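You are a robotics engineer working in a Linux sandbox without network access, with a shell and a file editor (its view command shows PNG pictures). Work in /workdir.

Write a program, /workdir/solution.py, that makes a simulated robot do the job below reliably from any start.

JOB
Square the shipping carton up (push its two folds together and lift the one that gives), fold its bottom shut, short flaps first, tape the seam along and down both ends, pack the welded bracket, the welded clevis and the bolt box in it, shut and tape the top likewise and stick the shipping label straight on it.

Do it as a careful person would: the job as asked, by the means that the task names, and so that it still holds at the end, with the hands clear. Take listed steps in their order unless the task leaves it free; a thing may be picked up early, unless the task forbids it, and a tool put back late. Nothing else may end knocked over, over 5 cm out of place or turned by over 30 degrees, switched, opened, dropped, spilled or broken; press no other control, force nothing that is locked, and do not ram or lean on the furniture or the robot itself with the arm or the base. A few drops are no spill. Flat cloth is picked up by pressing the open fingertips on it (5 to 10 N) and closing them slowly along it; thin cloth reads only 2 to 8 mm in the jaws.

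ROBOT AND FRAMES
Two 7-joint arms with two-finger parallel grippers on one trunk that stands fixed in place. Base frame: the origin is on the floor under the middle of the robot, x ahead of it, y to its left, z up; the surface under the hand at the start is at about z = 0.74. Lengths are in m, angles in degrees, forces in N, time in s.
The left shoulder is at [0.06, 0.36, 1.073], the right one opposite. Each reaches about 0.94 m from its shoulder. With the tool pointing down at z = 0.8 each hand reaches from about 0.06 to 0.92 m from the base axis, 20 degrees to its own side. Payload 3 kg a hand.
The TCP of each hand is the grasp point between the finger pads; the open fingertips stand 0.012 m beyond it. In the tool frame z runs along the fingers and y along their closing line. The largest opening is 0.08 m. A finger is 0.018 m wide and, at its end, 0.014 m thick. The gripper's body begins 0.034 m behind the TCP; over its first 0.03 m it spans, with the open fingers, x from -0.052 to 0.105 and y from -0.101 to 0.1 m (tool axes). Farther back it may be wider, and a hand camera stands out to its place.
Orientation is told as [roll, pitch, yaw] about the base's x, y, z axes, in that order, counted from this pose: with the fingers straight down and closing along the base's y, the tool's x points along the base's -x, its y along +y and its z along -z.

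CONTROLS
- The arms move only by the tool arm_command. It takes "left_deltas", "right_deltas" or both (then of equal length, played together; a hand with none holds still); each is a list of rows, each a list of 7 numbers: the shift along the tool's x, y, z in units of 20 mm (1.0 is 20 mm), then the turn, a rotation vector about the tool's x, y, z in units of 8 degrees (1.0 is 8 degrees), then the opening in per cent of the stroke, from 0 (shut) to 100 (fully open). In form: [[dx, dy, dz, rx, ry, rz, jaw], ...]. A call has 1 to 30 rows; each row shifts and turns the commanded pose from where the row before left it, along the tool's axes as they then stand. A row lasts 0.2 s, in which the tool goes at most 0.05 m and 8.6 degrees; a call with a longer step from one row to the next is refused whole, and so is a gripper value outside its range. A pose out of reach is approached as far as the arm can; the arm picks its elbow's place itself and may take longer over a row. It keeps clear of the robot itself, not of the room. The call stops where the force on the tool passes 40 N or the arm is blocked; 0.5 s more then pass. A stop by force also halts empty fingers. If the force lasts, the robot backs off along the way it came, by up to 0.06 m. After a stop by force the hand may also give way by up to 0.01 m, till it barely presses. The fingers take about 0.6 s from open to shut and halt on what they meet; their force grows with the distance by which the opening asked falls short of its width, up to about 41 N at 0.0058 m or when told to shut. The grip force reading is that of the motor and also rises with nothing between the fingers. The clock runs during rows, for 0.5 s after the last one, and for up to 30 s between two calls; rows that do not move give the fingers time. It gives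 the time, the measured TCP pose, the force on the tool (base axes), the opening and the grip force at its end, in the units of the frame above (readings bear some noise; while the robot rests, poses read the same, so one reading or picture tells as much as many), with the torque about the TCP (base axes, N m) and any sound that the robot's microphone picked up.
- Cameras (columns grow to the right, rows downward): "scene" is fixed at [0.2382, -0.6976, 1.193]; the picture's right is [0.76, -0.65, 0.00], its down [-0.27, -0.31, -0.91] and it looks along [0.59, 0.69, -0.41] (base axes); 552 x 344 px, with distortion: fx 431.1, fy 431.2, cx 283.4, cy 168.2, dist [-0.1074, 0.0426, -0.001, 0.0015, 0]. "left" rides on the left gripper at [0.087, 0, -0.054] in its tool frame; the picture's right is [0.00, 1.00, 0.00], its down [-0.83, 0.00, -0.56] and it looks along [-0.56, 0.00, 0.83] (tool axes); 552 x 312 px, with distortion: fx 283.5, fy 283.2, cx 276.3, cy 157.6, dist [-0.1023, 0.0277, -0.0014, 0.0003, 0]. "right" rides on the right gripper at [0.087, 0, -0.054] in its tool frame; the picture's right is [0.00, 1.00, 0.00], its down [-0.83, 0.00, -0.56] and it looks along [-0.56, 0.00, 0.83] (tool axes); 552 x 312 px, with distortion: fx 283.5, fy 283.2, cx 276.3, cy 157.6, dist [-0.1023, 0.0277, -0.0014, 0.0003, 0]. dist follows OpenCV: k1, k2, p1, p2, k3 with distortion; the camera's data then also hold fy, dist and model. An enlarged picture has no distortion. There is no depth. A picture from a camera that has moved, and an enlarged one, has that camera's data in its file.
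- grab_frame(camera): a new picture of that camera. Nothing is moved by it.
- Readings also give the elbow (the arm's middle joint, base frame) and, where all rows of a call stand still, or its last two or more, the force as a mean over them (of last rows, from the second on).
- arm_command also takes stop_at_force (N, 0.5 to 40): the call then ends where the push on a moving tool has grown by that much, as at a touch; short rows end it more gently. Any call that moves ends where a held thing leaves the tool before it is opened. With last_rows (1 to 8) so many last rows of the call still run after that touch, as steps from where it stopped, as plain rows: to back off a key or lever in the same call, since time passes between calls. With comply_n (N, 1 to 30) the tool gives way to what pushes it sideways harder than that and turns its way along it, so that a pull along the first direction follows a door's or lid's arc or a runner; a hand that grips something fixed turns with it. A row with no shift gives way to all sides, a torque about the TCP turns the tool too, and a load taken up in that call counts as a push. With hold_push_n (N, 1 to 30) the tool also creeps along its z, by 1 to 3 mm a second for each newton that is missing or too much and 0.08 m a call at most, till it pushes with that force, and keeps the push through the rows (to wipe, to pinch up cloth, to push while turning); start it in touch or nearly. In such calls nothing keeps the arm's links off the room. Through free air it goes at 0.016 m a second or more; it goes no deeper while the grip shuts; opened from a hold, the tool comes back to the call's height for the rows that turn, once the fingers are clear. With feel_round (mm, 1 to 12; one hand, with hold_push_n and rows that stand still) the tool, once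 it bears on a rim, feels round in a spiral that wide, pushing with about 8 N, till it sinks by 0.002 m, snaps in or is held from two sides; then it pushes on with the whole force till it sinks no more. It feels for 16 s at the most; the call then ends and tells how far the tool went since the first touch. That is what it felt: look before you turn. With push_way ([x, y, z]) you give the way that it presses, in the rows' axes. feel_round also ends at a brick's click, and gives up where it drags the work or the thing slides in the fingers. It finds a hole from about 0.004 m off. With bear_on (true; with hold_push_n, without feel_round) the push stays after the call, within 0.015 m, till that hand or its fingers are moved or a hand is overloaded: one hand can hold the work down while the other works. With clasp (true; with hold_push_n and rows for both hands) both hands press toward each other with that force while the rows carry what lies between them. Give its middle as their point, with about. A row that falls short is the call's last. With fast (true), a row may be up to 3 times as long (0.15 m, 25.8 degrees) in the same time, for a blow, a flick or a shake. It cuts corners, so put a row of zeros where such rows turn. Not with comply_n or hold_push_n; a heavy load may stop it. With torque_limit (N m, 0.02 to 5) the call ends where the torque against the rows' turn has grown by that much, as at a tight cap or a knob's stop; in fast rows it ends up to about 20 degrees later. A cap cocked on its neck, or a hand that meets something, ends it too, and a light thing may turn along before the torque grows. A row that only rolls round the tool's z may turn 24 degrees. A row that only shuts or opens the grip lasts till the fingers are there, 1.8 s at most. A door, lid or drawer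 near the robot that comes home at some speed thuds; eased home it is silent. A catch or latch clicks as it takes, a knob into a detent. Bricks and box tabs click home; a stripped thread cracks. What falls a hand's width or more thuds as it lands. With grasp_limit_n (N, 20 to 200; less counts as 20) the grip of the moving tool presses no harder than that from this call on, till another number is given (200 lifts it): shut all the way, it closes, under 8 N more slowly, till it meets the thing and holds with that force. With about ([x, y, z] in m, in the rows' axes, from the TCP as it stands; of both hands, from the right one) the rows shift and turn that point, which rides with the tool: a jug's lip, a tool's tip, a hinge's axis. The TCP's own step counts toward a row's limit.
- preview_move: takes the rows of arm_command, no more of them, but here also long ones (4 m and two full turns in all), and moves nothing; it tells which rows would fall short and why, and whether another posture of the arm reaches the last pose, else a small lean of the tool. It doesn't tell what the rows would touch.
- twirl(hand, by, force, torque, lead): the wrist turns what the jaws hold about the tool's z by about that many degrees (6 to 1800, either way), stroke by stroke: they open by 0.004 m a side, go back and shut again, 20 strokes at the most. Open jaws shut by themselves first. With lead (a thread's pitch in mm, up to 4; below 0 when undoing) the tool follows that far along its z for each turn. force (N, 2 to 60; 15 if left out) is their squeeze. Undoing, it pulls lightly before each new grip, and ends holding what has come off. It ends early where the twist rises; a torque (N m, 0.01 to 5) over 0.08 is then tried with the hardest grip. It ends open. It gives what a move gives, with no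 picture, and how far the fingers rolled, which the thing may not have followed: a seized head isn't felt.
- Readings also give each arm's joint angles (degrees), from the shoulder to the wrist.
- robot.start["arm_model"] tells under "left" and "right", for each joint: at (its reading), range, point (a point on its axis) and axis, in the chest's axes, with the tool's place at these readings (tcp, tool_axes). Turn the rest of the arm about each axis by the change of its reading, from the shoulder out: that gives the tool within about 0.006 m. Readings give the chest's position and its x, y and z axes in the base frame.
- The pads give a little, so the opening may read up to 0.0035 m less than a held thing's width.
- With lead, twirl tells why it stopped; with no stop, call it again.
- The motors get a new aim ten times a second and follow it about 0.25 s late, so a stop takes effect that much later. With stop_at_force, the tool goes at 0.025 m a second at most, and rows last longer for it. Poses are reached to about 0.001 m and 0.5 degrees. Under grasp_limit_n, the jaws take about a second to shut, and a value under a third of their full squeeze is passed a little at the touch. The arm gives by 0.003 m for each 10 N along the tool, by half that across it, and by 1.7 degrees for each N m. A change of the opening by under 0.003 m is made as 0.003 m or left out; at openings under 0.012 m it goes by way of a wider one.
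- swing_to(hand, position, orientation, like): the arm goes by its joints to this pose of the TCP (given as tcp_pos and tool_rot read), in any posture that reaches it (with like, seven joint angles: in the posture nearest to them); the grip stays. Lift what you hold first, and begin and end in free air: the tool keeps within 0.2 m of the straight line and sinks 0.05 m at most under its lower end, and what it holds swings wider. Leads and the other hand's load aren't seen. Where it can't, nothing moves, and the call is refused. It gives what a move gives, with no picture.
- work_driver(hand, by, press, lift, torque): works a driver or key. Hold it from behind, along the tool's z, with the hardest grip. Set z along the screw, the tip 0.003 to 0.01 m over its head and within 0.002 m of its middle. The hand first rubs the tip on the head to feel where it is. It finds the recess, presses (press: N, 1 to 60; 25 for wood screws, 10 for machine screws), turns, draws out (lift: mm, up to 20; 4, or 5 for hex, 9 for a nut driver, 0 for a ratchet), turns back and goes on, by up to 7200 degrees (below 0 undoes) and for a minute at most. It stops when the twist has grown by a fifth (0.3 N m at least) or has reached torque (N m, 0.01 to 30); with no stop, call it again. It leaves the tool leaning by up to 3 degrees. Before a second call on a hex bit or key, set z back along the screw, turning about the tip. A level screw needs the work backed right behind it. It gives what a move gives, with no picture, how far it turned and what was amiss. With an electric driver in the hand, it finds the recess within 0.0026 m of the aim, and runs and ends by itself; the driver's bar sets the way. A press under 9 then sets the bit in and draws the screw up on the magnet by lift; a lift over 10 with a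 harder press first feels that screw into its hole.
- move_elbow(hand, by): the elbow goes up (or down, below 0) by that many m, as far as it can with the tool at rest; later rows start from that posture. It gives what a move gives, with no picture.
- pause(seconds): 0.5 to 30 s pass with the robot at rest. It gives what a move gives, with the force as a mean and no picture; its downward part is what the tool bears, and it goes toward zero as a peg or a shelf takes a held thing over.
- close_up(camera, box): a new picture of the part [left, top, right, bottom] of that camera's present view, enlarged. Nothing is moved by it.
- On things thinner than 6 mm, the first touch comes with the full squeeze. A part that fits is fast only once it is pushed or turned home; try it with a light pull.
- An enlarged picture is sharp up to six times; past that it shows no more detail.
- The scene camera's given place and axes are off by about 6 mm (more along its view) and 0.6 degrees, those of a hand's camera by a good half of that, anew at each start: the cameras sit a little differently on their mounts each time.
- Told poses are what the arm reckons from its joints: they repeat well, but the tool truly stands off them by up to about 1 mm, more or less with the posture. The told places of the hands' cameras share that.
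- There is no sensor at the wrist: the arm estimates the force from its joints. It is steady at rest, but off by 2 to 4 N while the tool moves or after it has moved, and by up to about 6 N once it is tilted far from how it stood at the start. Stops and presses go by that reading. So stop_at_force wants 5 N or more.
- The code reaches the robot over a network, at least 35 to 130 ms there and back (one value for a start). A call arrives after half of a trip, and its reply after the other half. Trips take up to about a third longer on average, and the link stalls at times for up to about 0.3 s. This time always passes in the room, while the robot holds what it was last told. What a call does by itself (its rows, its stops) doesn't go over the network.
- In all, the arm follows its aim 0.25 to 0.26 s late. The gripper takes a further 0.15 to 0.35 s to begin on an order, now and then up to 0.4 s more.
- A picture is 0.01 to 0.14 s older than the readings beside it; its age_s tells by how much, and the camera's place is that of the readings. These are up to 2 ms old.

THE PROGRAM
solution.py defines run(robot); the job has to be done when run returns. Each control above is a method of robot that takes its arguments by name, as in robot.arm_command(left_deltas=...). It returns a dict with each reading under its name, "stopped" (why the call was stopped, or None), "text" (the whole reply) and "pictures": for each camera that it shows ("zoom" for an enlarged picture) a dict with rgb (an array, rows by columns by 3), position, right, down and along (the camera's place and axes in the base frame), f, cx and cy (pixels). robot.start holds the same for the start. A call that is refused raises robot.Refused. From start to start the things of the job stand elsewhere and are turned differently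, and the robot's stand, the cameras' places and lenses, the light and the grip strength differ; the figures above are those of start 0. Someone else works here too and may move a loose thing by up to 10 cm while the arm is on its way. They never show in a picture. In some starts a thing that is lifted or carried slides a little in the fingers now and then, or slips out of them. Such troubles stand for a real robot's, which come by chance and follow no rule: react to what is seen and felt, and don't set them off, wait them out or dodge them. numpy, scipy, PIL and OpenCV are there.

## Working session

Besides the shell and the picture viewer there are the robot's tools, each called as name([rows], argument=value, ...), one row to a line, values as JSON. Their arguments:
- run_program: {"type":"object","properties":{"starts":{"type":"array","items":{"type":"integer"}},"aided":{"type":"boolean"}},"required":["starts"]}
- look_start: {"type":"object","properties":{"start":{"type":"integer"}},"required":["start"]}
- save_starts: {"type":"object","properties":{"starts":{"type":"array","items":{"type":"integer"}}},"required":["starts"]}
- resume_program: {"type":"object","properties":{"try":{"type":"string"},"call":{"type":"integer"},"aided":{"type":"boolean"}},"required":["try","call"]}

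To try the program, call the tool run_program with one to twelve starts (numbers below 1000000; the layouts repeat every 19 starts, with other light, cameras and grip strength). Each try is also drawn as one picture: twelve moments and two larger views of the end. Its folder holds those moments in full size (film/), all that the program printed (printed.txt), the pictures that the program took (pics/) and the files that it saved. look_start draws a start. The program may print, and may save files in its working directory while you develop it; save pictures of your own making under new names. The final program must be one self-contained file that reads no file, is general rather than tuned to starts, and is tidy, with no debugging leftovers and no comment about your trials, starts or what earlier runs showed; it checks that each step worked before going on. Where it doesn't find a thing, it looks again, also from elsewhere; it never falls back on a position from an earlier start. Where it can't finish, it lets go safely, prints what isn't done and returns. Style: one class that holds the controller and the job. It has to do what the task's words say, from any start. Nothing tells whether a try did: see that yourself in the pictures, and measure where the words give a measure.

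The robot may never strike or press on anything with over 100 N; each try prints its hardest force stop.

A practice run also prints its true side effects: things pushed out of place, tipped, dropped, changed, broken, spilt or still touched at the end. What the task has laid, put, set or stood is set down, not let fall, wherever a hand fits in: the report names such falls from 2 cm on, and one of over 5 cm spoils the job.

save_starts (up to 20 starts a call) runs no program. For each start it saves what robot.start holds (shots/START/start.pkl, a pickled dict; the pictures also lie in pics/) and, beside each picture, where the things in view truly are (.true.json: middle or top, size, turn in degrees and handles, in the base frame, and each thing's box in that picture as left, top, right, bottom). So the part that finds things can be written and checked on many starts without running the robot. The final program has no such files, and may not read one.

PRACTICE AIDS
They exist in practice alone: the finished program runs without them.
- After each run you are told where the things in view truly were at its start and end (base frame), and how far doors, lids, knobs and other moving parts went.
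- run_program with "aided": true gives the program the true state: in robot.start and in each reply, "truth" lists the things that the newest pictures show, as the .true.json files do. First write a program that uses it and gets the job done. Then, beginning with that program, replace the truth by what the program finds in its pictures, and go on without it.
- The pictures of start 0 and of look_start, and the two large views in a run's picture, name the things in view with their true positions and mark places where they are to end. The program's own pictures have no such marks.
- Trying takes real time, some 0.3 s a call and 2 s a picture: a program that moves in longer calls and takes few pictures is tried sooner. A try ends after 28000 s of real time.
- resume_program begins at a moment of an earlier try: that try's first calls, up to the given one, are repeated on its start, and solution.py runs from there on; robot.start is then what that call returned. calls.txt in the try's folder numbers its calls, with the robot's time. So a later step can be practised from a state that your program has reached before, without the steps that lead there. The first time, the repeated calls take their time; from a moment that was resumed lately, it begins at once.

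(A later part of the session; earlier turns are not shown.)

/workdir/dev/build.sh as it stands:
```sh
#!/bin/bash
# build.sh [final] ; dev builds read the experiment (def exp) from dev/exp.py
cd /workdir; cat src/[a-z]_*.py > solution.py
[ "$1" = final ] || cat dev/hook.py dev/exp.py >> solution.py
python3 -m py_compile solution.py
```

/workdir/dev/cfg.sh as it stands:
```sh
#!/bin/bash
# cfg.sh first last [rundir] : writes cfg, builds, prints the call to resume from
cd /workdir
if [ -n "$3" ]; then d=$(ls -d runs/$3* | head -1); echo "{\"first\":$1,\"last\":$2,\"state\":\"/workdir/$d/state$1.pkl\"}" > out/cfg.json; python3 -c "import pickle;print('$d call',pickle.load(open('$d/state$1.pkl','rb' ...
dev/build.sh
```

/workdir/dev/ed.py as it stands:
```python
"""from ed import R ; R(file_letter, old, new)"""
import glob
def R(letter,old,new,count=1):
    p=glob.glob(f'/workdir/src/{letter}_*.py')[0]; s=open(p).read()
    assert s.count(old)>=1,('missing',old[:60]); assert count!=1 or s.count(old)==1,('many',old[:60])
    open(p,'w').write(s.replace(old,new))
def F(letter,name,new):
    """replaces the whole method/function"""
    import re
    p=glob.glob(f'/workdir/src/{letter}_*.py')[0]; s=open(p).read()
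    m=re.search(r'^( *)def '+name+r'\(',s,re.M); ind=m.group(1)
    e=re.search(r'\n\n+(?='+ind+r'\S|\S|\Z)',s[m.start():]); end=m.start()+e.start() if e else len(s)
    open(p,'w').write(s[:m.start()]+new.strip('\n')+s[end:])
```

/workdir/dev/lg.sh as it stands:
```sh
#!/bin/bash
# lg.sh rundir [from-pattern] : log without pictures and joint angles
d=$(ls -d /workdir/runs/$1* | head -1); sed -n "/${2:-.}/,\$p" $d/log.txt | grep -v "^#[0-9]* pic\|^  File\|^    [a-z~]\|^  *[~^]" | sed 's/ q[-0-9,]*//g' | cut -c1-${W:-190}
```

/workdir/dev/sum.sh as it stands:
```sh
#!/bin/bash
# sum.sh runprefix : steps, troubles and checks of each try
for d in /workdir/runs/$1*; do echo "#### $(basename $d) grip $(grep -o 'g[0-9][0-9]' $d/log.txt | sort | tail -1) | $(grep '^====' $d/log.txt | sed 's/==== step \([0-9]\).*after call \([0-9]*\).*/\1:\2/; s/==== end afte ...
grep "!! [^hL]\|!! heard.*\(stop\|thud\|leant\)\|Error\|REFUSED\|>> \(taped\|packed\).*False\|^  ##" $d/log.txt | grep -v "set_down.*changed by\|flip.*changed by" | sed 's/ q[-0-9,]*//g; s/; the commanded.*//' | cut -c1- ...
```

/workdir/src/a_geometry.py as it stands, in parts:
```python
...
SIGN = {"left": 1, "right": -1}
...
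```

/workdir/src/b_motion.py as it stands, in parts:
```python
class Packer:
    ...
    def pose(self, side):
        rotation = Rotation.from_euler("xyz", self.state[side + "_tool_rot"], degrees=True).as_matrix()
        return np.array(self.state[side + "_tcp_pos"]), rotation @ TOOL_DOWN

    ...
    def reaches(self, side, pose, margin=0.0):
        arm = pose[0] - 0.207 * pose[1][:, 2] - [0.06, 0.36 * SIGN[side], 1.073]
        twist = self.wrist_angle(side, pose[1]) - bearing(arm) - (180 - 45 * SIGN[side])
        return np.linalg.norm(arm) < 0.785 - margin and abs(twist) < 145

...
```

```bash
cd /workdir; dev/cfg.sh 5 8 071_start0; ls runs | tail -8
```

```text
runs/071_start0 call 194
067_start57
068_start57
069_start57
070_start57
071_start0
071_start100
071_start102
071_start105
```

resume_program(try="071_start0", call=194, aided=true)

```text
start 0: the program ran to its end; ended at 1215 s after 533 calls; force stops 0; side effects: none; picture: runs/072_start0/film.png
truly, at the start (base frame, m): shipping carton middle [0.73, -0.075, 0.742], turned -90.0 degrees; welded bracket middle [0.712, 0.127, 0.759], turned -101.0 degrees; shipping carton inside top [0.685, -0.075, 0.818], turned -90.0 degrees; welded clevis middle [0.706, 0.284, 0.759], turned 32.0 degrees; bolt box middle [0.587, 0.106, 0.756], turned 147.0 degrees; shipping label middle [0.82, 0.14, 0.815], turned -90.0 degrees; shipping carton back bottom flap middle [0.641, -0.225, 0.751], turned to 0.0 degrees (shut 90.0, open 0.0); shipping carton right bottom flap middle [0.645, -0.26, 0.744], turned to -0.0 degrees (shut 90.0, open 0.0); shipping carton back wall middle [0.73, -0.225, 0.751], turned to 178.0 degrees (shut 90.0, open 0.0); shipping carton right wall middle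 [0.73, -0.26, 0.744], turned to 2.0 degrees (shut 90.0, open 0.0); shipping carton front bottom flap middle [0.641, -0.075, 0.742], turned to 0.0 degrees (shut 90.0, open 0.0); shipping carton left bottom flap middle [0.645, -0.04, 0.748], turned to 0.0 degrees (shut 90.0, open 0.0); shipping carton back top flap middle [0.819, -0.225, 0.751], turned to 0.0 degrees (shut 90.0, open 0.0); shipping carton right top flap middle [0.815, -0.26, 0.744], turned to -0.0 degrees (shut 90.0, open 0.0); label feeder middle [0.846, 0.14, 0.777], turned -90.0 degrees; shipping carton left wall middle [0.73, -0.04, 0.748], turned to 2.0 degrees (shut 90.0, open 0.0)
truly, at the end (base frame, m): shipping carton middle [0.668, -0.258, 0.792], turned 171.0 degrees; welded bracket middle [0.725, -0.158, 0.766], turned 172.0 degrees; shipping carton inside top [0.68, -0.182, 0.748], turned 171.0 degrees; welded clevis middle [0.713, -0.22, 0.766], turned -9.0 degrees; bolt box middle [0.573, 0.319, 0.756], turned -160.0 degrees; shipping label middle [0.82, 0.14, 0.815], turned -90.0 degrees; shipping carton left top flap middle [0.787, -0.198, 0.877], turned to 0.0 degrees (shut 90.0, open 0.0); shipping carton right top flap middle [0.566, -0.165, 0.877], turned to -0.0 degrees (shut 90.0, open 0.0); shipping carton back top flap middle [0.69, -0.069, 0.854], turned to -73.3 degrees (shut 90.0, open 0.0); shipping carton front top flap middle [0.663, -0.295, 0.854], turned to -73.6 degrees (shut 90.0, open 0.0); shipping carton back wall middle [0.685, -0.106, 0.792], turned to 92.5 degrees (shut 90.0, open 0.0); shipping carton left wall middle [0.787, -0.198, 0.792], turned to 87.5 degrees (shut 90.0, open 0.0); shipping carton right wall middle [0.566, -0.165, 0.792], turned to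 87.5 degrees (shut 90.0, open 0.0); shipping carton front bottom flap middle [0.674, -0.221, 0.742], turned to 90.0 degrees (shut 90.0, open 0.0); shipping carton back bottom flap middle [0.679, -0.143, 0.742], turned to 90.0 degrees (shut 90.0, open 0.0); shipping carton left bottom flap middle [0.749, -0.194, 0.745], turned to 89.7 degrees (shut 90.0, open 0.0)
truly, parts that move: shipping carton back bottom flap turns from 90 (shut) to 0 (open) degrees: 0 at the start, -1.5 to 90.3 on the way, 90 at the end; shipping carton right bottom flap turns from 90 (shut) to 0 (open) degrees: -0 at the start, -0 to 118.1 on the way, 89.7 at the end; shipping carton back wall turns from 90 (shut) to 0 (open) degrees: 178 at the start, 45 to 178 on the way, 92.5 at the end; shipping carton right wall turns from 90 (shut) to 0 (open) degrees: 2 at the start, 2 to 135 on the way, 87.5 at the end; shipping carton front bottom flap turns from 90 (shut) to 0 (open) degrees: 0 at the start, -1.5 to 90.3 on the way, 90 at the end; shipping carton left bottom flap turns from 90 (shut) to 0 (open) degrees: 0 at the start, 0 to 115.4 on the way, 89.7 at the end; shipping carton back top flap turns from 90 (shut) to 0 (open) degrees: 0 at the start, -142.4 to 5.7 on the way, -73.3 at the end; shipping carton right top flap turns from 90 (shut) to 0 (open) degrees: -0 at the start, -0 to -0 on the way, -0 at the end
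RuntimeError: the bolt box can't be brought into reach
```

```bash
cd /workdir; W=170 dev/lg.sh 072 | tail -120 | head -90
```

```text
#617 1055 pick/grip L 573,318,763 F1,1,0 w44.6g41
#618 1056 relay/pick L 573,318,793 F0,1,-2 w44.6g41
#619 1058 relay/travel L 573,318,793 F0,1,-2 w44.6g41
#620 1059 relay/set_down L 573,318,775 F-1,1,-1 w44.6g41
#621 1060 relay/set_down L 573,319,762 F-1,2,-0 w44.6g41
#622 1061 set_down/grip L 573,319,761 F-1,1,1 w70.7
#623 1062 relay/set_down L 573,318,861 F-2,3,-1 w70.7
#624 1065 look/travel L 548,318,931 F-1,2,2 w70.7
  >> spot bolt box [ 0.5746  0.3187 20.2858] match 1.00 truth ([0.573, 0.318, 0.756], -160.0, 0)
#626 1068 pick/travel L 575,318,873 F-1,3,1 w79.7
  >> spot bolt box [ 0.5732  0.3196 20.0472] match 1.00 truth ([0.573, 0.318, 0.756], -160.0, 0)
#628 1069 relay/pick L 574,320,823 F-1,1,0 w70.7
#629 1072 relay/pick L 574,319,763 F-3,3,2 w70.7
#630 1074 pick/grip L 574,319,763 F-2,3,2 w44.6g41
#631 1075 relay/pick L 574,320,793 F-0,2,-1 w44.6g41
#632 1077 relay/travel L 574,318,792 F-1,2,-1 w44.6g41
#633 1078 relay/set_down L 574,319,775 F-2,1,-1 w44.6g41
#634 1079 relay/set_down L 573,318,763 F-2,2,0 w44.6g41 !! stopped in row 1 (left hand): the force on the tool changed by as much as was asked; the commanded pose now lie
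#635 1080 set_down/grip L 573,318,763 F-2,1,0 w70.7
#636 1081 relay/set_down L 573,319,862 F0,2,0 w70.7
#637 1084 look/travel L 548,318,931 F-1,2,1 w70.7
  >> spot bolt box [ 0.5739  0.3188 20.4384] match 1.00 truth ([0.572, 0.318, 0.756], -160.0, 0)
#639 1087 pick/travel L 574,318,873 F-1,1,0 w79.7
  >> spot bolt box [ 0.5721  0.3191 20.3792] match 1.00 truth ([0.572, 0.318, 0.756], -160.0, 0)
#641 1088 relay/pick L 572,320,822 F-1,2,1 w70.7
#642 1091 relay/pick L 572,319,762 F-1,1,1 w70.7
#643 1093 pick/grip L 572,319,762 F-1,1,1 w44.6g40
#644 1094 relay/pick L 572,320,792 F-1,1,-2 w44.6g41
#645 1096 relay/travel L 573,318,792 F-1,1,-2 w44.6g41
#646 1096 relay/set_down L 573,318,775 F-1,2,-1 w44.6g41
#647 1098 relay/set_down L 573,318,762 F-0,2,0 w44.6g41 !! stopped in row 1 (left hand): the force on the tool changed by as much as was asked; the commanded pose now lie
#648 1099 set_down/grip L 573,318,762 F-0,2,1 w70.7
#649 1100 relay/set_down L 573,319,862 F-0,2,-0 w70.7
  !! LET GO  last):
RuntimeError: the bolt box can't be brought into reach

#650 1102 let_go/let_go
#651 1103 let_go/grip L 573,318,862 F-0,2,0 w79.7
#652 1104 let_go/grip R 500,-500,1070 F-1,-2,-1 w77.8
#653 1104 let_go/let_go L 573,319,882 F-1,2,1 w79.7
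#654 1106 let_go/let_go L 573,318,1030 F-1,1,-1 w79.7
#655 1107 let_go/let_go R 500,-500,1090 F1,-2,-0 w77.8
#656 1108 let_go/let_go R 500,-500,1090 F1,-2,-0 w77.8
#657 1110 rest/travel L 500,500,1071 F-0,2,1 w79.7
#658 1112 packed/rest L 500,500,1070 F-1,2,0 w79.7
#659 1115 look/travel R 686,-184,994 F0,-2,-0 w77.8
  >> packed ('bolt box',) False
#661 1119 look/travel L 644,3,1059 F-1,2,-0 w79.7 R 708,-366,1059 F-1,-1,-0 w77.8
  >> find_standing (0, -75) [ 0.6763 -0.1813 -8.5921 92.3109] [  0.2897 -74.3037   0.1857 -73.488 ] match 0.88
     truth [0.668, -0.258, 0.792] 171.0 90 {'back top': -73.3, 'front top': -73.6, 'right top': -0.0, 'left top': 0.0, 'back wall': 92.5, 'right wall': 87.5, 'left wall':
#664 1124 look/travel L 549,319,930 F-1,1,0 w79.7
  >> spot bolt box [ 0.5735  0.3179 19.8481] match 1.00 truth ([0.573, 0.318, 0.756], -160.0, 0)
#666 1127 rest/travel R 500,-500,1070 F-1,-1,-1 w77.8
#667 1130 relay/rest R 500,-500,1070 F-1,-2,-1 w77.8
#668 1132 pick/travel L 574,318,872 F-0,2,-1 w79.7
  >> spot bolt box [ 0.5723  0.3189 19.7773] match 1.00 truth ([0.573, 0.318, 0.756], -160.0, 0)
#670 1134 relay/pick L 574,319,822 F-0,3,-0 w70.7
#671 1137 relay/pick L 573,319,762 F-0,2,1 w70.7
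#672 1138 pick/grip L 573,319,762 F-1,2,1 w44.6g41
#673 1140 relay/pick L 573,320,792 F0,2,-0 w44.6g41
#674 1141 relay/travel L 574,319,791 F-1,2,0 w44.6g41
#675 1142 relay/set_down L 574,320,774 F-1,1,1 w44.6g41
#676 1143 relay/set_down L 574,319,761 F1,1,2 w44.6g41
#677 1144 set_down/grip L 574,319,760 F-0,1,1 w70.7
#678 1146 relay/set_down L 573,319,860 F-0,2,-0 w70.7
#679 1149 look/travel L 549,319,929 F-1,1,0 w70.7
  >> spot bolt box [ 0.5739  0.3195 20.4385] match 1.00 truth ([0.573, 0.319, 0.756], -160.0, 0)
#681 1152 pick/travel L 575,320,872 F-1,0,2 w79.7
  >> spot bolt box [ 0.5728  0.3196 20.3767] match 1.00 truth ([0.573, 0.319, 0.756], -160.0, 0)
#683 1153 relay/pick L 573,320,822 F1,2,2 w70.7
#684 1156 relay/pick L 574,320,762 F0,2,1 w70.7
#685 1158 pick/grip L 574,320,762 F0,2,1 w44.6g41
#686 1159 relay/pick L 574,320,791 F0,1,-1 w44.6g41
#687 1161 relay/travel L 574,319,792 F0,1,-0 w44.6g41
#688 1162 relay/set_down L 574,318,773 F-0,2,0 w44.6g41
#689 1163 relay/set_down L 574,319,762 F0,2,3 w44.6g41
#690 1164 set_down/grip L 574,319,761 F-1,2,0 w70.7
#691 1165 relay/set_down L 573,319,860 F-0,2,-1 w70.7
#692 1168 look/travel L 549,319,930 F-1,2,1 w70.7
  >> spot bolt box [ 0.5743  0.3192 20.0236] match 1.00 truth ([0.573, 0.319, 0.756], -160.0, 0)
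#694 1170 pick/travel L 574,319,872 F-1,2,2 w79.7
  >> spot bolt box [ 0.573   0.3199 19.9323] match 1.00 truth ([0.573, 0.319, 0.756], -160.0, 0)
#696 1172 relay/pick L 574,320,821 F-2,2,-0 w70.7
#697 1175 relay/pick L 574,321,762 F0,2,0 w70.7
#698 1177 pick/grip L 574,320,762 F0,2,0 w44.6g41
#699 1178 relay/pick L 573,320,792 F-2,3,-1 w44.6g41
#700 1180 relay/travel L 573,319,792 F-2,3,-0 w44.6g41
#701 1180 relay/set_down L 573,319,774 F-2,2,1 w44.6g41
#702 1182 relay/set_down L 574,319,762 F-3,2,1 w44.6g41 !! stopped in row 1 (left hand): the force on the tool changed by as much as was asked; the commanded pose now lie
#703 1183 set_down/grip L 574,319,762 F-3,1,1 w70.7
```

View /workdir/runs/072_start0/film.png

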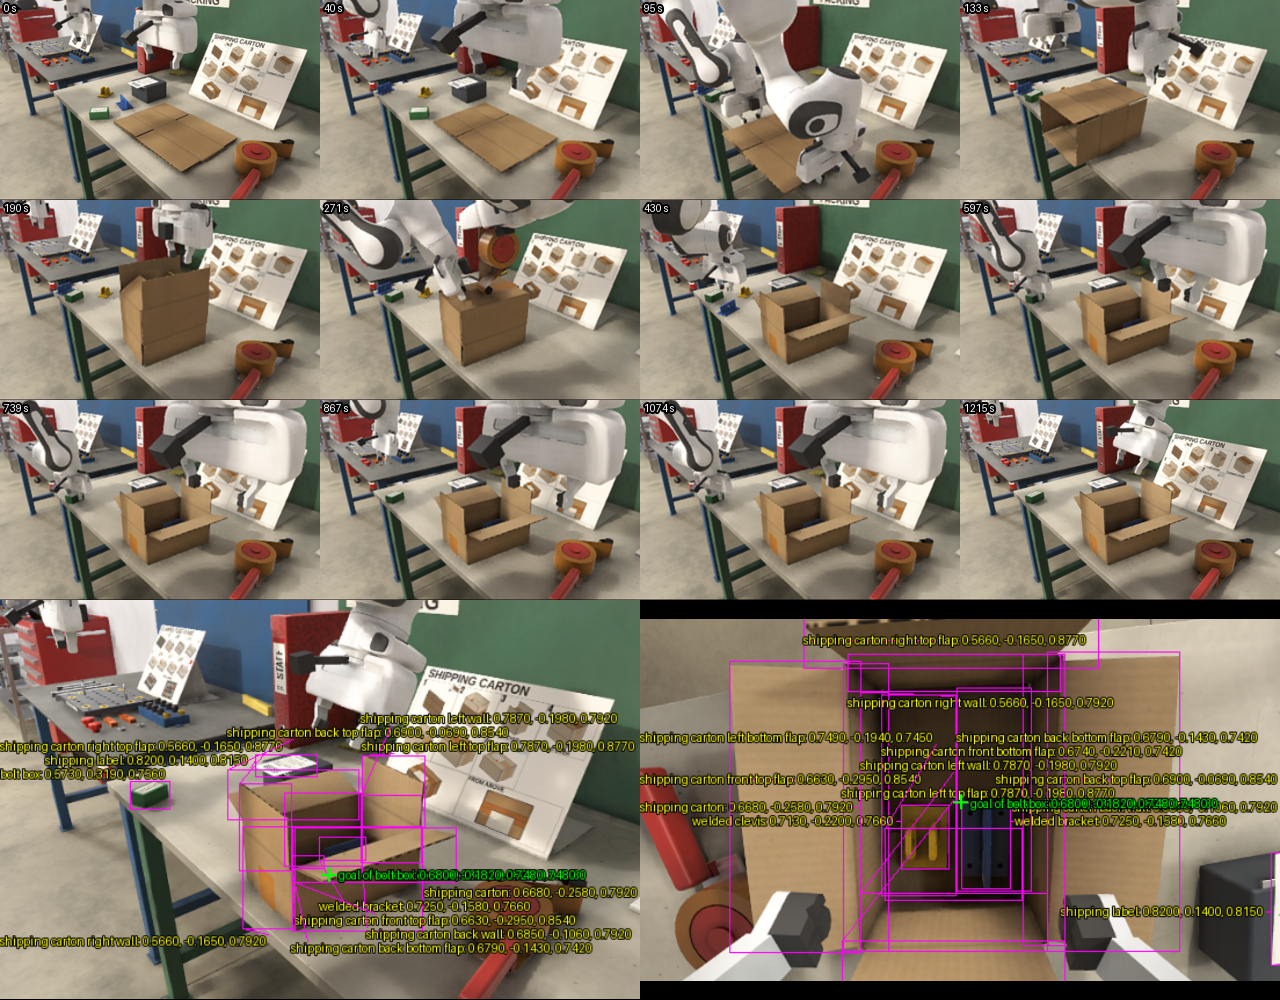

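```bash
cd /workdir/dev; python3 - <<'E'
from ed import *
R('b','''        return np.linalg.norm(arm) < 0.785 - margin and abs(twist) < 145''','''        return np.linalg.norm(arm) < 0.785 - margin and abs(twist) < 145 and pose[0][1] * SIGN[side] > margin - 0.3''')
R('e','''        if not self.reaches(side, pose, 0.004) or pose[0][1] * SIGN[side] < -0.3:''','''        if not self.reaches(side, pose, 0.004):''')
E
cd ..; dev/cfg.sh 5 8 071_start0
```

```text
runs/071_start0 call 194
```

resume_program(try="071_start0", call=194, aided=true)

```text
start 0: the program ran to its end; ended at 847 s after 216 calls; force stops 0; side effects: none; picture: runs/073_start0/film.png
truly, at the start (base frame, m): shipping carton middle [0.73, -0.075, 0.742], turned -90.0 degrees; welded bracket middle [0.712, 0.127, 0.759], turned -101.0 degrees; shipping carton inside top [0.685, -0.075, 0.818], turned -90.0 degrees; welded clevis middle [0.706, 0.284, 0.759], turned 32.0 degrees; bolt box middle [0.587, 0.106, 0.756], turned 147.0 degrees; shipping label middle [0.82, 0.14, 0.815], turned -90.0 degrees; shipping carton back bottom flap middle [0.641, -0.225, 0.751], turned to 0.0 degrees (shut 90.0, open 0.0); shipping carton right bottom flap middle [0.645, -0.26, 0.744], turned to -0.0 degrees (shut 90.0, open 0.0); shipping carton back wall middle [0.73, -0.225, 0.751], turned to 178.0 degrees (shut 90.0, open 0.0); shipping carton right wall middle [0.73, -0.26, 0.744], turned to 2.0 degrees (shut 90.0, open 0.0); shipping carton front bottom flap middle [0.641, -0.075, 0.742], turned to 0.0 degrees (shut 90.0, open 0.0); shipping carton left bottom flap middle [0.645, -0.04, 0.748], turned to 0.0 degrees (shut 90.0, open 0.0); shipping carton back top flap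 middle [0.819, -0.225, 0.751], turned to 0.0 degrees (shut 90.0, open 0.0); shipping carton right top flap middle [0.815, -0.26, 0.744], turned to -0.0 degrees (shut 90.0, open 0.0); label feeder middle [0.846, 0.14, 0.777], turned -90.0 degrees; shipping carton left wall middle [0.73, -0.04, 0.748], turned to 2.0 degrees (shut 90.0, open 0.0)
truly, at the end (base frame, m): shipping carton middle [0.677, -0.267, 0.792], turned 177.0 degrees; shipping label middle [0.839, 0.14, 0.815], turned -92.0 degrees; shipping carton front top flap middle [0.678, -0.229, 0.843], turned to 90.2 degrees (shut 90.0, open 0.0); shipping carton right top flap middle [0.603, -0.185, 0.839], turned to 89.9 degrees (shut 90.0, open 0.0); red tape gun middle [0.749, -0.451, 0.769], turned 10.0 degrees; shipping carton right wall middle [0.565, -0.185, 0.792], turned to 87.4 degrees (shut 90.0, open 0.0)
truly, parts that move: shipping carton back bottom flap turns from 90 (shut) to 0 (open) degrees: 0 at the start, 0 to 90 on the way, 90 at the end; shipping carton right bottom flap turns from 90 (shut) to 0 (open) degrees: -0 at the start, -0 to 89.8 on the way, 89.7 at the end; shipping carton back wall turns from 90 (shut) to 0 (open) degrees: 178 at the start, 92.5 to 178 on the way, 92.6 at the end; shipping carton right wall turns from 90 (shut) to 0 (open) degrees: 2 at the start, 2 to 87.5 on the way, 87.4 at the end; shipping carton front bottom flap turns from 90 (shut) to 0 (open) degrees: 0 at the start, 0 to 90.1 on the way, 90 at the end; shipping carton left bottom flap turns from 90 (shut) to 0 (open) degrees: 0 at the start, 0 to 89.8 on the way, 89.7 at the end; shipping carton back top flap turns from 90 (shut) to 0 (open) degrees: 0 at the start, -89.4 to 90.3 on the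 way, 90.2 at the end; shipping carton right top flap turns from 90 (shut) to 0 (open) degrees: -0 at the start, -0 to 120.5 on the way, 89.9 at the end
```

```bash
cd /workdir; dev/sum.sh 073; W=200 dev/lg.sh 073 "step 8"
```

```text
#### 073_start0 grip g42 | 5:194 6:294 7:331 8:387 end 409 
==== step 8 stick the label on after call 387 {'carton': [0.676, -0.19, -2.531, 92.254], 'gun': [0.748, -0.45, 9.802], 'feeder': [0.821, 0.141, -0.201]} 0.528 0.5079999999999999
#388 794 rest/travel R 501,-499,1071 F-1,-1,1 w48.0
#389 798 look/travel L 767,143,968 F0,2,0 w79.7
  >> spot feeder [ 0.8224  0.1418 -0.1988] match 0.99 truth ([0.846, 0.14, 0.777], -90.0, 0)
#391 802 label/travel L 707,144,903 F-1,2,2 w47.7
#392 804 label L 727,143,842 F-2,2,3 w47.7
#393 805 label L 768,143,842 F-23,5,8 w48.7
#394 807 label/grip L 777,143,842 F-2,2,2 w0.0g30
#395 810 label L 747,143,962 F-0,2,2 w0.0g31
#396 813 label L 655,-188,991 F-2,4,3 w0.0g31
#397 814 label L 655,-188,943 F-1,3,3 w0.0g31
#398 819 label L 638,-186,884 F-0,3,2 w0.0g30
#399 820 label/grip L 638,-187,884 F-0,3,2 w9.9
#400 822 label L 618,-187,914 F-0,1,2 w9.9
#401 824 label L 587,-187,973 F-1,3,1 w9.9
#402 829 rest/travel L 498,500,1074 F-1,2,0 w9.9
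#403 834 label/travel R 717,-192,864 F-1,-1,-0 w40.0
#404 836 label R 717,-192,857 F-3,-2,6 w40.0
#405 838 label/travel R 679,-190,864 F-1,-2,0 w40.0
#406 839 label R 679,-190,856 F-4,-2,6 w40.0
#407 841 label/travel R 641,-188,864 F-0,-2,-0 w40.0
#408 842 label R 641,-188,856 F-3,-2,6 w40.0
#409 844 label R 641,-188,904 F-1,-1,-1 w40.0
==== end after call 409
#410 847 rest/travel R 500,-499,1071 F-1,0,-1 w40.0
```

View /workdir/runs/073_start0/film.png

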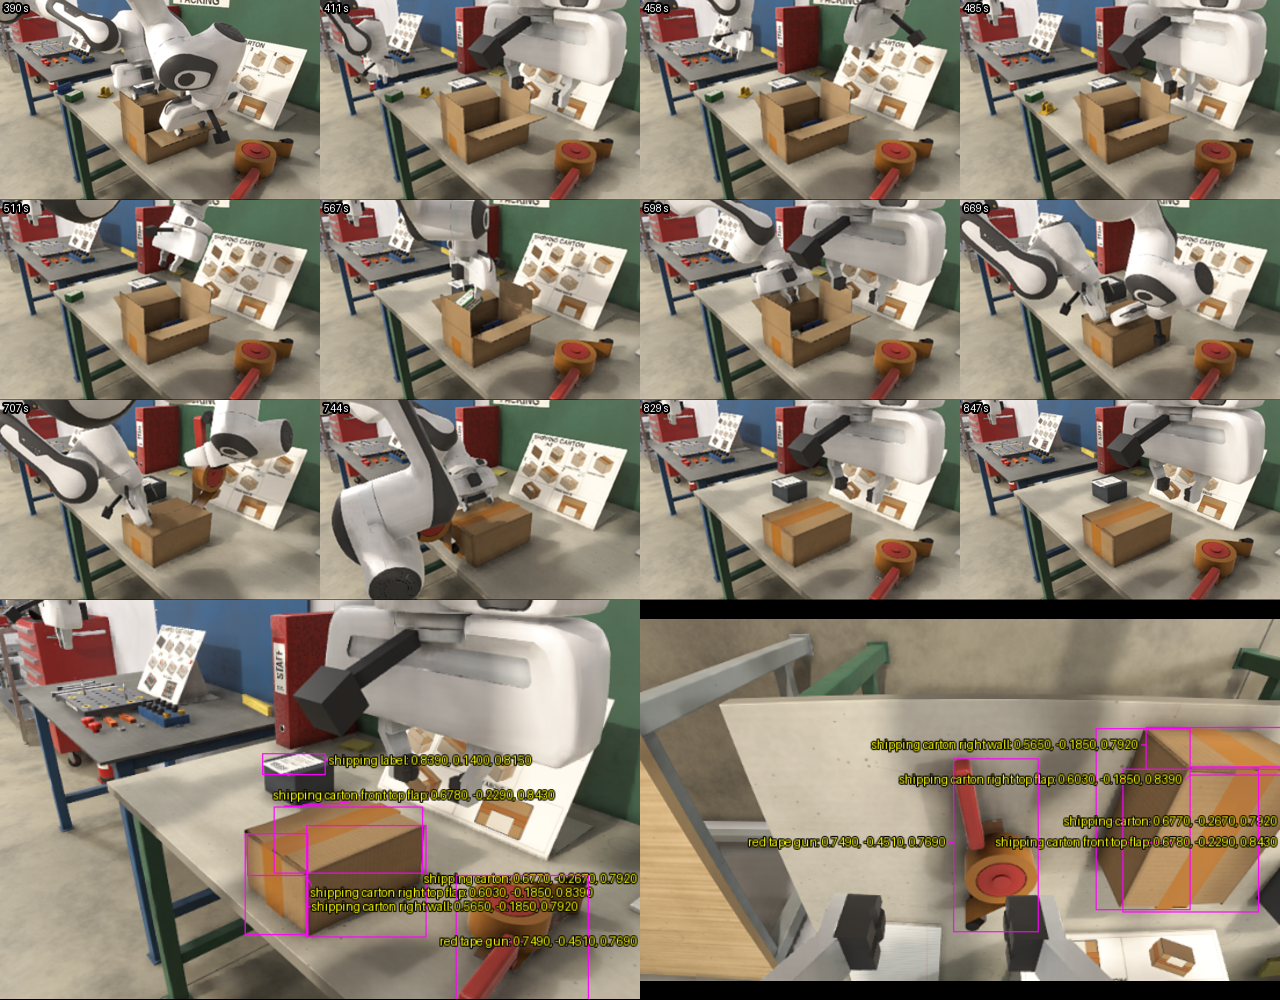

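```bash
cd /workdir; tail -45 runs/046_start0/solution.py; grep -n "def pinchpose" -A6 runs/046_start0/solution.py; sed 's/ q[-0-9,]*//g' runs/046_start0/log.txt | cut -c1-220 | head -40; tail -30 runs/045_start0/solution.py
```

```text
    return touch(hand(B.a+90*sg,lean),B.at(0,sg*.075)+r*d+m*(.002+off),m)
def lift(B,sg,s,off=0,lean=35):
    """finger side against the edge of a long flap that stands s degrees outward"""
    t=np.radians(s); n=B.e2*sg; R=hand(B.a+90*sg,lean); edge=B.at(0,sg*.0755)+.075*(n*np.sin(t)+UP*np.cos(t))
    if s<lean: return B.long(sg,-s,r=.066,off=off+.002,lean=lean)
    return edge+n*off-R@np.array([-.009,0,.003]),R
def short1(B,sg,th,off=0):
    t=np.radians(th); n=B.e1*sg; m=n*np.cos(t)+UP*np.sin(t); d=-n*np.sin(t)+UP*np.cos(t); r=np.interp(th,[0,50,90],[.066,.05,.05])
    return touch(hand(B.a+180),B.at(sg*.109,-.025,-.004)+r*d+m*(.002+off),m)
def catch(B,th,x=-.07,off=0):
    t=np.radians(th); n=B.e2; m=n*np.cos(t)+UP*np.sin(t); d=-n*np.sin(t)+UP*np.cos(t); R=hand(B.a+150,25)
    return touch(R,B.at(x,.075)+.055*d+m*(.002+off),m,np.sign(R[:,1]@n),0)
def across(B,x=-.075,h=0): 
    R=hand(B.a+150,25); return B.at(x,0,.002+h)-R@np.array([.009,0,.012]),R
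def press(j,h,P,F,lim=.012):
    d=0; f0=j.s[h+'_force'][2]*0
    for k in range(3):
        f=j.s[h+'_force'][2]-f0
        if abs(f-F)<2: break
        d=np.clip(d+(F-f)/2400,-lim,lim); j.go(h,*up(P,-d),step=.003)
    return d
def pinchpose(tip,a,th):
    """fingertips at tip, pointing along azimuth a and th degrees downward, closing in that vertical plane; camera on the left"""
    z=az(a)*np.cos(np.radians(th))-UP*np.sin(np.radians(th)); x=az(a+90); R=np.column_stack([x,np.cross(z,x),z]); return np.array(tip)-.012*z,R
def run(robot):
    j=J(robot); B=Box([.6523,-.1817],-4,.792)
    j.go('right',*j.look_pose(np.array([.66,-.42,.93]),B.at(0,0,0.02),[1,0,0]))
    j.by('left',[-.05,0,.1])
    e=np.array([.763,.14,.815]); H=e+[.038,0,0]
    hp=lambda H,a,th,d=.022:pinchpose(H-d*(az(a)*np.cos(np.radians(th))-UP*np.sin(np.radians(th))),a,th)
    j.go('left',*pinchpose(e+[-.06,0,.08],0,36),jaw=60)
    j.go('left',*pinchpose(e+[-.03,0,0.008],0,36),step=.02)
    j.go('left',*hp(H+UP*.001,0,36),step=.01); j.grip('left',0); j.pic('left','a0')
    j.path('left',[hp(H+d,0,36) for d in([-.005,0,.02],[-.015,0,.05],[-.03,0,.12])],step=.01); j.pic('left','a1'); j.truth('label')
    y=.0
    E=B.at(.057,y,.002)
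    def lay(psi,up_=0): return hp(E+.076*(-B.e1*np.cos(np.radians(psi))+UP*np.sin(np.radians(psi)))+UP*up_,B.a,np.interp(psi,[0,50],[55,33]))
    j.go('left',*lay(50,.06)); j.go('left',*lay(50,.01),step=.02); j.zoom_at('right',B.at(0,0,.03),.3,'b0'); j.truth('label')
    for i,ps in enumerate(([50,45,40,35],[30,25,20,15],[10,5,2,0])):
        j.path('left',[lay(p) for p in ps],step=.005); j.zoom_at('right',B.at(0,0,.03),.3,'b%d'%(i+1)); j.truth('label')
    j.go('left',*lay(0,-.002),step=.002); j.truth('label')
    j.grip('left',12); j.zoom_at('right',B.at(0,0,.03),.3,'c0'); j.truth('label')
    for i in range(3):
        j.by('left',-j.cmd['left'][1][:,2]*.012,step=.004); j.zoom_at('right',B.at(0,0,.03),.3,'c%d'%(i+1)); j.truth('label')
    j.by('left',[-.03,0,.06]); j.zoom_at('right',B.at(0,0,.03),.3,'c5'); j.truth('label')
185:def pinchpose(tip,a,th):
186-    """fingertips at tip, pointing along azimuth a and th degrees downward, closing in that vertical plane; camera on the left"""
187-    z=az(a)*np.cos(np.radians(th))-UP*np.sin(np.radians(th)); x=az(a+90); R=np.column_stack([x,np.cross(z,x),z]); return np.array(tip)-.012*z,R
188-def run(robot):
189-    j=J(robot); B=Box([.6523,-.1817],-4,.792)
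190-    j.go('right',*j.look_pose(np.array([.66,-.42,.93]),B.at(0,0,0.02),[1,0,0]))
191-    j.by('left',[-.05,0,.1])
 t=686.4 r p=658.0 -341.3 873.6 e=0.0 0.0 0.0 r=178 73 90 er=0.0 0.0 0.0 F=-0.4 -2.6 2.1 T=0.00 0.04 -0.16 w=80.0 g=0.1=-35 62 19 88 68 105 36 the right wrist leant on something, up to 24 N stops so far: 1 stopped in row
 t=687.7 l p=718.8 196.2 978.7 e=0.0 0.2 0.1 r=2 -37 -85 er=0.1 0.0 0.0 F=-2.5 1.4 1.5 T=-0.18 -0.15 0.10 w=80.0 g=0.0=-44 43 61 106 -1 40 -79 the right wrist leant on something, up to 8 N stops so far: 1
 t=690.1 l p=694.0 141.2 902.7 e=0.7 1.2 0.6 r=54 -0 -90 er=-0.1 0.1 -0.0 F=-0.7 4.0 2.5 T=-0.63 0.20 -0.25 w=48.0 g=0.1=66 45 -46 126 5 -26 -53 the right wrist leant on something, up to 6 N stops so far: 1
 t=691.5 l p=722.9 140.8 829.8 e=-0.4 0.8 -0.3 r=54 0 -90 er=0.1 -0.1 0.2 F=-1.1 1.4 2.3 T=-0.41 0.00 -0.03 w=48.0 g=0.0=59 58 -41 116 6 -28 -49 the right wrist leant on something, up to 7 N stops so far: 1
 t=693.2 l p=773.1 140.3 835.8 e=-0.4 0.3 -0.2 r=54 0 -90 er=0.1 0.0 0.2 F=-2.7 2.2 2.5 T=-0.53 -0.11 -0.23 w=48.0 g=0.1=52 60 -39 105 2 -23 -49 the right wrist leant on something, up to 5 N stops so far: 1
grip t=694.6 l p=774.5 141.5 838.1 e=1.0 1.5 2.1 r=54 0 -90 er=0.0 -0.4 0.2 F=-0.2 3.0 5.1 T=-0.41 -0.13 -0.16 w=0.3 g=40.8=52 60 -40 105 3 -23 -49 the right wrist leant on something, up to 7 N stops so far: 1
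 t=698.2 l p=742.9 140.2 955.1 e=-0.6 0.2 0.1 r=54 -0 -90 er=-0.1 -0.1 0.1 F=-0.9 3.9 1.5 T=-0.30 0.05 -0.50 w=0.3 g=40.7=61 41 -46 118 -1 -18 -53 the right wrist leant on something, up to 6 N stops so far: 1
    {'name': 'shipping label', 'centre': [0.786, 0.139, 0.914], 'size': [0.076, 0.114, 0.0], 'yaw': -90.0, 'tilt': 48, 'foot_top_z': [0.874, 0.954]}
    {'name': 'label feeder', 'centre': [0.846, 0.14, 0.777], 'size': [0.12, 0.118, 0.075], 'yaw': -90.0, 'tilt': 0, 'foot_top_z': [0.74, 0.815]}
 t=700.8 l p=631.0 -179.8 981.5 e=-1.0 0.5 -0.2 r=57 0 -94 er=0.0 0.2 0.3 F=-1.5 2.0 2.9 T=-0.21 0.18 -0.17 w=0.3 g=41.5=97 63 -64 97 16 11 -38 the right wrist leant on something, up to 7 N stops so far: 1
 t=702.1 l p=631.4 -180.3 932.2 e=-0.6 -0.0 0.5 r=57 -0 -94 er=-0.2 0.1 0.1 F=-1.5 3.0 1.3 T=-0.39 0.08 -0.40 w=0.3 g=41.1=95 68 -62 96 17 8 -35 the right wrist leant on something, up to 6 N stops so far: 1
    {'name': 'shipping label', 'centre': [0.676, -0.184, 0.892], 'size': [0.076, 0.114, 0.0], 'yaw': -94.0, 'tilt': 45, 'foot_top_z': [0.854, 0.931]}
    {'name': 'label feeder', 'centre': [0.846, 0.14, 0.777], 'size': [0.12, 0.118, 0.075], 'yaw': -90.0, 'tilt': 0, 'foot_top_z': [0.74, 0.815]}
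 t=704.7 l p=619.7 -178.6 910.1 e=-1.2 0.9 -0.2 r=50 0 -94 er=-0.0 -0.1 -0.0 F=-1.7 2.0 2.5 T=-0.29 -0.01 -0.16 w=0.3 g=40.9=93 63 -56 96 16 10 -38 the right wrist leant on something, up to 5 N stops so far: 1
    {'name': 'shipping label', 'centre': [0.669, -0.183, 0.877], 'size': [0.076, 0.114, 0.0], 'yaw': -94.0, 'tilt': 35, 'foot_top_z': [0.844, 0.909]}
    {'name': 'label feeder', 'centre': [0.846, 0.14, 0.777], 'size': [0.12, 0.118, 0.075], 'yaw': -90.0, 'tilt': 0, 'foot_top_z': [0.74, 0.815]}
 t=707.9 l p=612.7 -176.7 890.4 e=-0.7 2.3 0.3 r=42 0 -94 er=0.0 -0.0 -0.0 F=-0.9 1.3 0.7 T=-0.42 -0.03 -0.07 w=0.3 g=41.1=88 58 -49 95 16 16 -43 the right wrist leant on something, up to 6 N stops so far: 1
    {'name': 'shipping label', 'centre': [0.664, -0.181, 0.867], 'size': [0.076, 0.114, 0.0], 'yaw': -94.0, 'tilt': 21, 'foot_top_z': [0.845, 0.889]}
    {'name': 'label feeder', 'centre': [0.846, 0.14, 0.777], 'size': [0.12, 0.118, 0.075], 'yaw': -90.0, 'tilt': 0, 'foot_top_z': [0.74, 0.815]}
 t=710.0 l p=612.7 -178.4 877.7 e=-1.2 0.6 4.8 r=36 0 -94 er=0.1 -0.5 0.1 F=-3.1 2.6 8.9 T=-0.25 -0.22 0.11 w=0.3 g=40.8=84 57 -44 92 18 21 -48 the right wrist leant on something, up to 5 N stops so far: 1
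    {'name': 'shipping label', 'centre': [0.664, -0.183, 0.86], 'size': [0.076, 0.114, 0.0], 'yaw': -94.0, 'tilt': 0, 'foot_top_z': [0.845, 0.876]}
    {'name': 'label feeder', 'centre': [0.846, 0.14, 0.777], 'size': [0.12, 0.118, 0.075], 'yaw': -90.0, 'tilt': 0, 'foot_top_z': [0.74, 0.815]}
 t=711.0 l p=612.7 -178.3 877.7 e=-1.2 0.7 6.8 r=35 0 -94 er=0.1 -0.4 -0.0 F=-5.3 4.0 13.2 T=-0.32 -0.28 0.01 w=0.3 g=40.5=83 56 -44 91 18 21 -48 the right wrist leant on something, up to 5 N stops so far: 1
    {'name': 'shipping label', 'centre': [0.664, -0.183, 0.86], 'size': [0.076, 0.114, 0.0], 'yaw': -94.0, 'tilt': 0, 'foot_top_z': [0.845, 0.876]}
    {'name': 'label feeder', 'centre': [0.846, 0.14, 0.777], 'size': [0.12, 0.118, 0.075], 'yaw': -90.0, 'tilt': 0, 'foot_top_z': [0.74, 0.815]}
grip t=712.8 l p=612.8 -178.3 877.8 e=-1.1 0.7 6.9 r=36 0 -94 er=0.1 -0.5 -0.0 F=-1.9 1.7 1.8 T=-0.35 -0.21 -0.05 w=10.2 g=0.1=83 56 -44 92 18 21 -48 the right wrist leant on something, up to 6 N stops so far: 1
    {'name': 'shipping label', 'centre': [0.662, -0.182, 0.859], 'size': [0.076, 0.114, 0.0], 'yaw': -94.0, 'tilt': 1, 'foot_top_z': [0.845, 0.873]}
    {'name': 'label feeder', 'centre': [0.846, 0.14, 0.777], 'size': [0.12, 0.118, 0.075], 'yaw': -90.0, 'tilt': 0, 'foot_top_z': [0.74, 0.815]}
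 t=714.2 l p=606.5 -177.2 881.2 e=-0.5 1.3 0.5 r=35 0 -94 er=0.0 0.2 -0.0 F=-2.0 1.7 1.1 T=-0.17 -0.17 -0.11 w=10.2 g=0.0=84 55 -44 93 18 21 -48 the right wrist leant on something, up to 6 N stops so far: 1
    {'name': 'shipping label', 'centre': [0.661, -0.182, 0.857], 'size': [0.076, 0.114, 0.0], 'yaw': -94.0, 'tilt': 0, 'foot_top_z': [0.845, 0.87]}
    {'name': 'label feeder', 'centre': [0.846, 0.14, 0.777], 'size': [0.12, 0.118, 0.075], 'yaw': -90.0, 'tilt': 0, 'foot_top_z': [0.74, 0.815]}
 t=715.7 l p=600.0 -177.2 890.6 e=-0.2 0.9 0.1 r=35 0 -94 er=0.0 0.2 -0.1 F=-2.2 2.2 1.1 T=-0.42 -0.24 -0.18 w=10.2 g=0.0=85 54 -45 94 17 21 -48 the right wrist leant on something, up to 6 N stops so far: 1
    {'name': 'shipping label', 'centre': [0.657, -0.182, 0.846], 'size': [0.076, 0.114, 0.0], 'yaw': -94.0, 'tilt': 0, 'foot_top_z': [0.845, 0.847]}
    {'name': 'label feeder', 'centre': [0.846, 0.14, 0.777], 'size': [0.12, 0.118, 0.075], 'yaw': -90.0, 'tilt': 0, 'foot_top_z': [0.74, 0.815]}
 t=717.1 l p=592.3 -176.0 900.9 e=-1.0 1.6 0.6 r=35 0 -94 er=0.0 0.2 -0.1 F=-1.3 2.0 0.2 T=-0.25 -0.11 -0.32 w=10.2 g=0.1=87 52 -46 96 16 22 -47 the right wrist leant on something, up to 6 N stops so far: 1
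    {'name': 'shipping label', 'centre': [0.657, -0.182, 0.846], 'size': [0.076, 0.114, 0.0], 'yaw': -94.0, 'tilt': 0, 'foot_top_z': [0.845, 0.847]}
    {'name': 'label feeder', 'centre': [0.846, 0.14, 0.777], 'size': [0.12, 0.118, 0.075], 'yaw': -90.0, 'tilt': 0, 'foot_top_z': [0.74, 0.815]}
 t=719.2 l p=562.2 -176.9 960.7 e=-1.1 0.7 0.4 r=35 0 -94 er=0.0 0.2 -0.0 F=-0.6 2.0 1.0 T=-0.34 -0.10 -0.34 w=10.2 g=0.0=95 45 -53 101 15 26 -47 the right wrist leant on something, up to 7 N stops so far: 1
    {'name': 'shipping label', 'centre': [0.657, -0.182, 0.846], 'size': [0.076, 0.114, 0.0], 'yaw': -94.0, 'tilt': 0, 'foot_top_z': [0.845, 0.847]}
def short1(B,sg,th,off=0):
    t=np.radians(th); n=B.e1*sg; m=n*np.cos(t)+UP*np.sin(t); d=-n*np.sin(t)+UP*np.cos(t); r=np.interp(th,[0,50,90],[.066,.05,.05])
    return touch(hand(B.a+180),B.at(sg*.109,-.025,-.004)+r*d+m*(.002+off),m)
def catch(B,th,x=-.07,off=0):
    t=np.radians(th); n=B.e2; m=n*np.cos(t)+UP*np.sin(t); d=-n*np.sin(t)+UP*np.cos(t); R=hand(B.a+150,25)
    return touch(R,B.at(x,.075)+.055*d+m*(.002+off),m,np.sign(R[:,1]@n),0)
def across(B,x=-.075,h=0): 
    R=hand(B.a+150,25); return B.at(x,0,.002+h)-R@np.array([.009,0,.012]),R
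def press(j,h,P,F,lim=.012):
    d=0; f0=j.s[h+'_force'][2]*0
    for k in range(3):
        f=j.s[h+'_force'][2]-f0
        if abs(f-F)<2: break
        d=np.clip(d+(F-f)/2400,-lim,lim); j.go(h,*up(P,-d),step=.003)
    return d
def pinchpose(tip,a,th):
    """fingertips at tip, pointing along azimuth a and th degrees downward, closing in that vertical plane; camera on the left"""
    z=az(a)*np.cos(np.radians(th))-UP*np.sin(np.radians(th)); x=az(a+90); R=np.column_stack([x,np.cross(z,x),z]); return np.array(tip)-.012*z,R
def run(robot):
    j=J(robot); B=Box([.6503,-.1847],-4,.792)
    j.go('right',*j.look_pose(np.array([.74,-.12,.98]),[.78,.14,.83],[1,0,0]))
    j.by('left',[-.05,0,.1])
    e=np.array([.763,.14,.815])
    j.go('left',*pinchpose(e+[-.06,0,.08],0,36),jaw=50)
    j.go('left',*pinchpose(e+[-.03,0,0],0,36),step=.02); j.zoom_at('right',e,.2,'a0')
    j.go('left',*pinchpose(e+[.014,0,0],0,36),step=.01); j.zoom_at('right',e,.2,'a1'); j.pic('left','a2')
    j.grip('left',0); j.zoom_at('right',e,.2,'a3'); j.truth('label')
    for i,d in enumerate(([0,0,.015],[-.005,0,.035],[-.01,0,.06],[-.02,0,.12])):
        j.go('left',*pinchpose(e+[.014,0,0]+d,0,36),step=.005); j.zoom_at('right',e+[.04,0,d[2]/2],.25,'b%d'%i); j.truth('label')
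    j.pic('left','c0')
```

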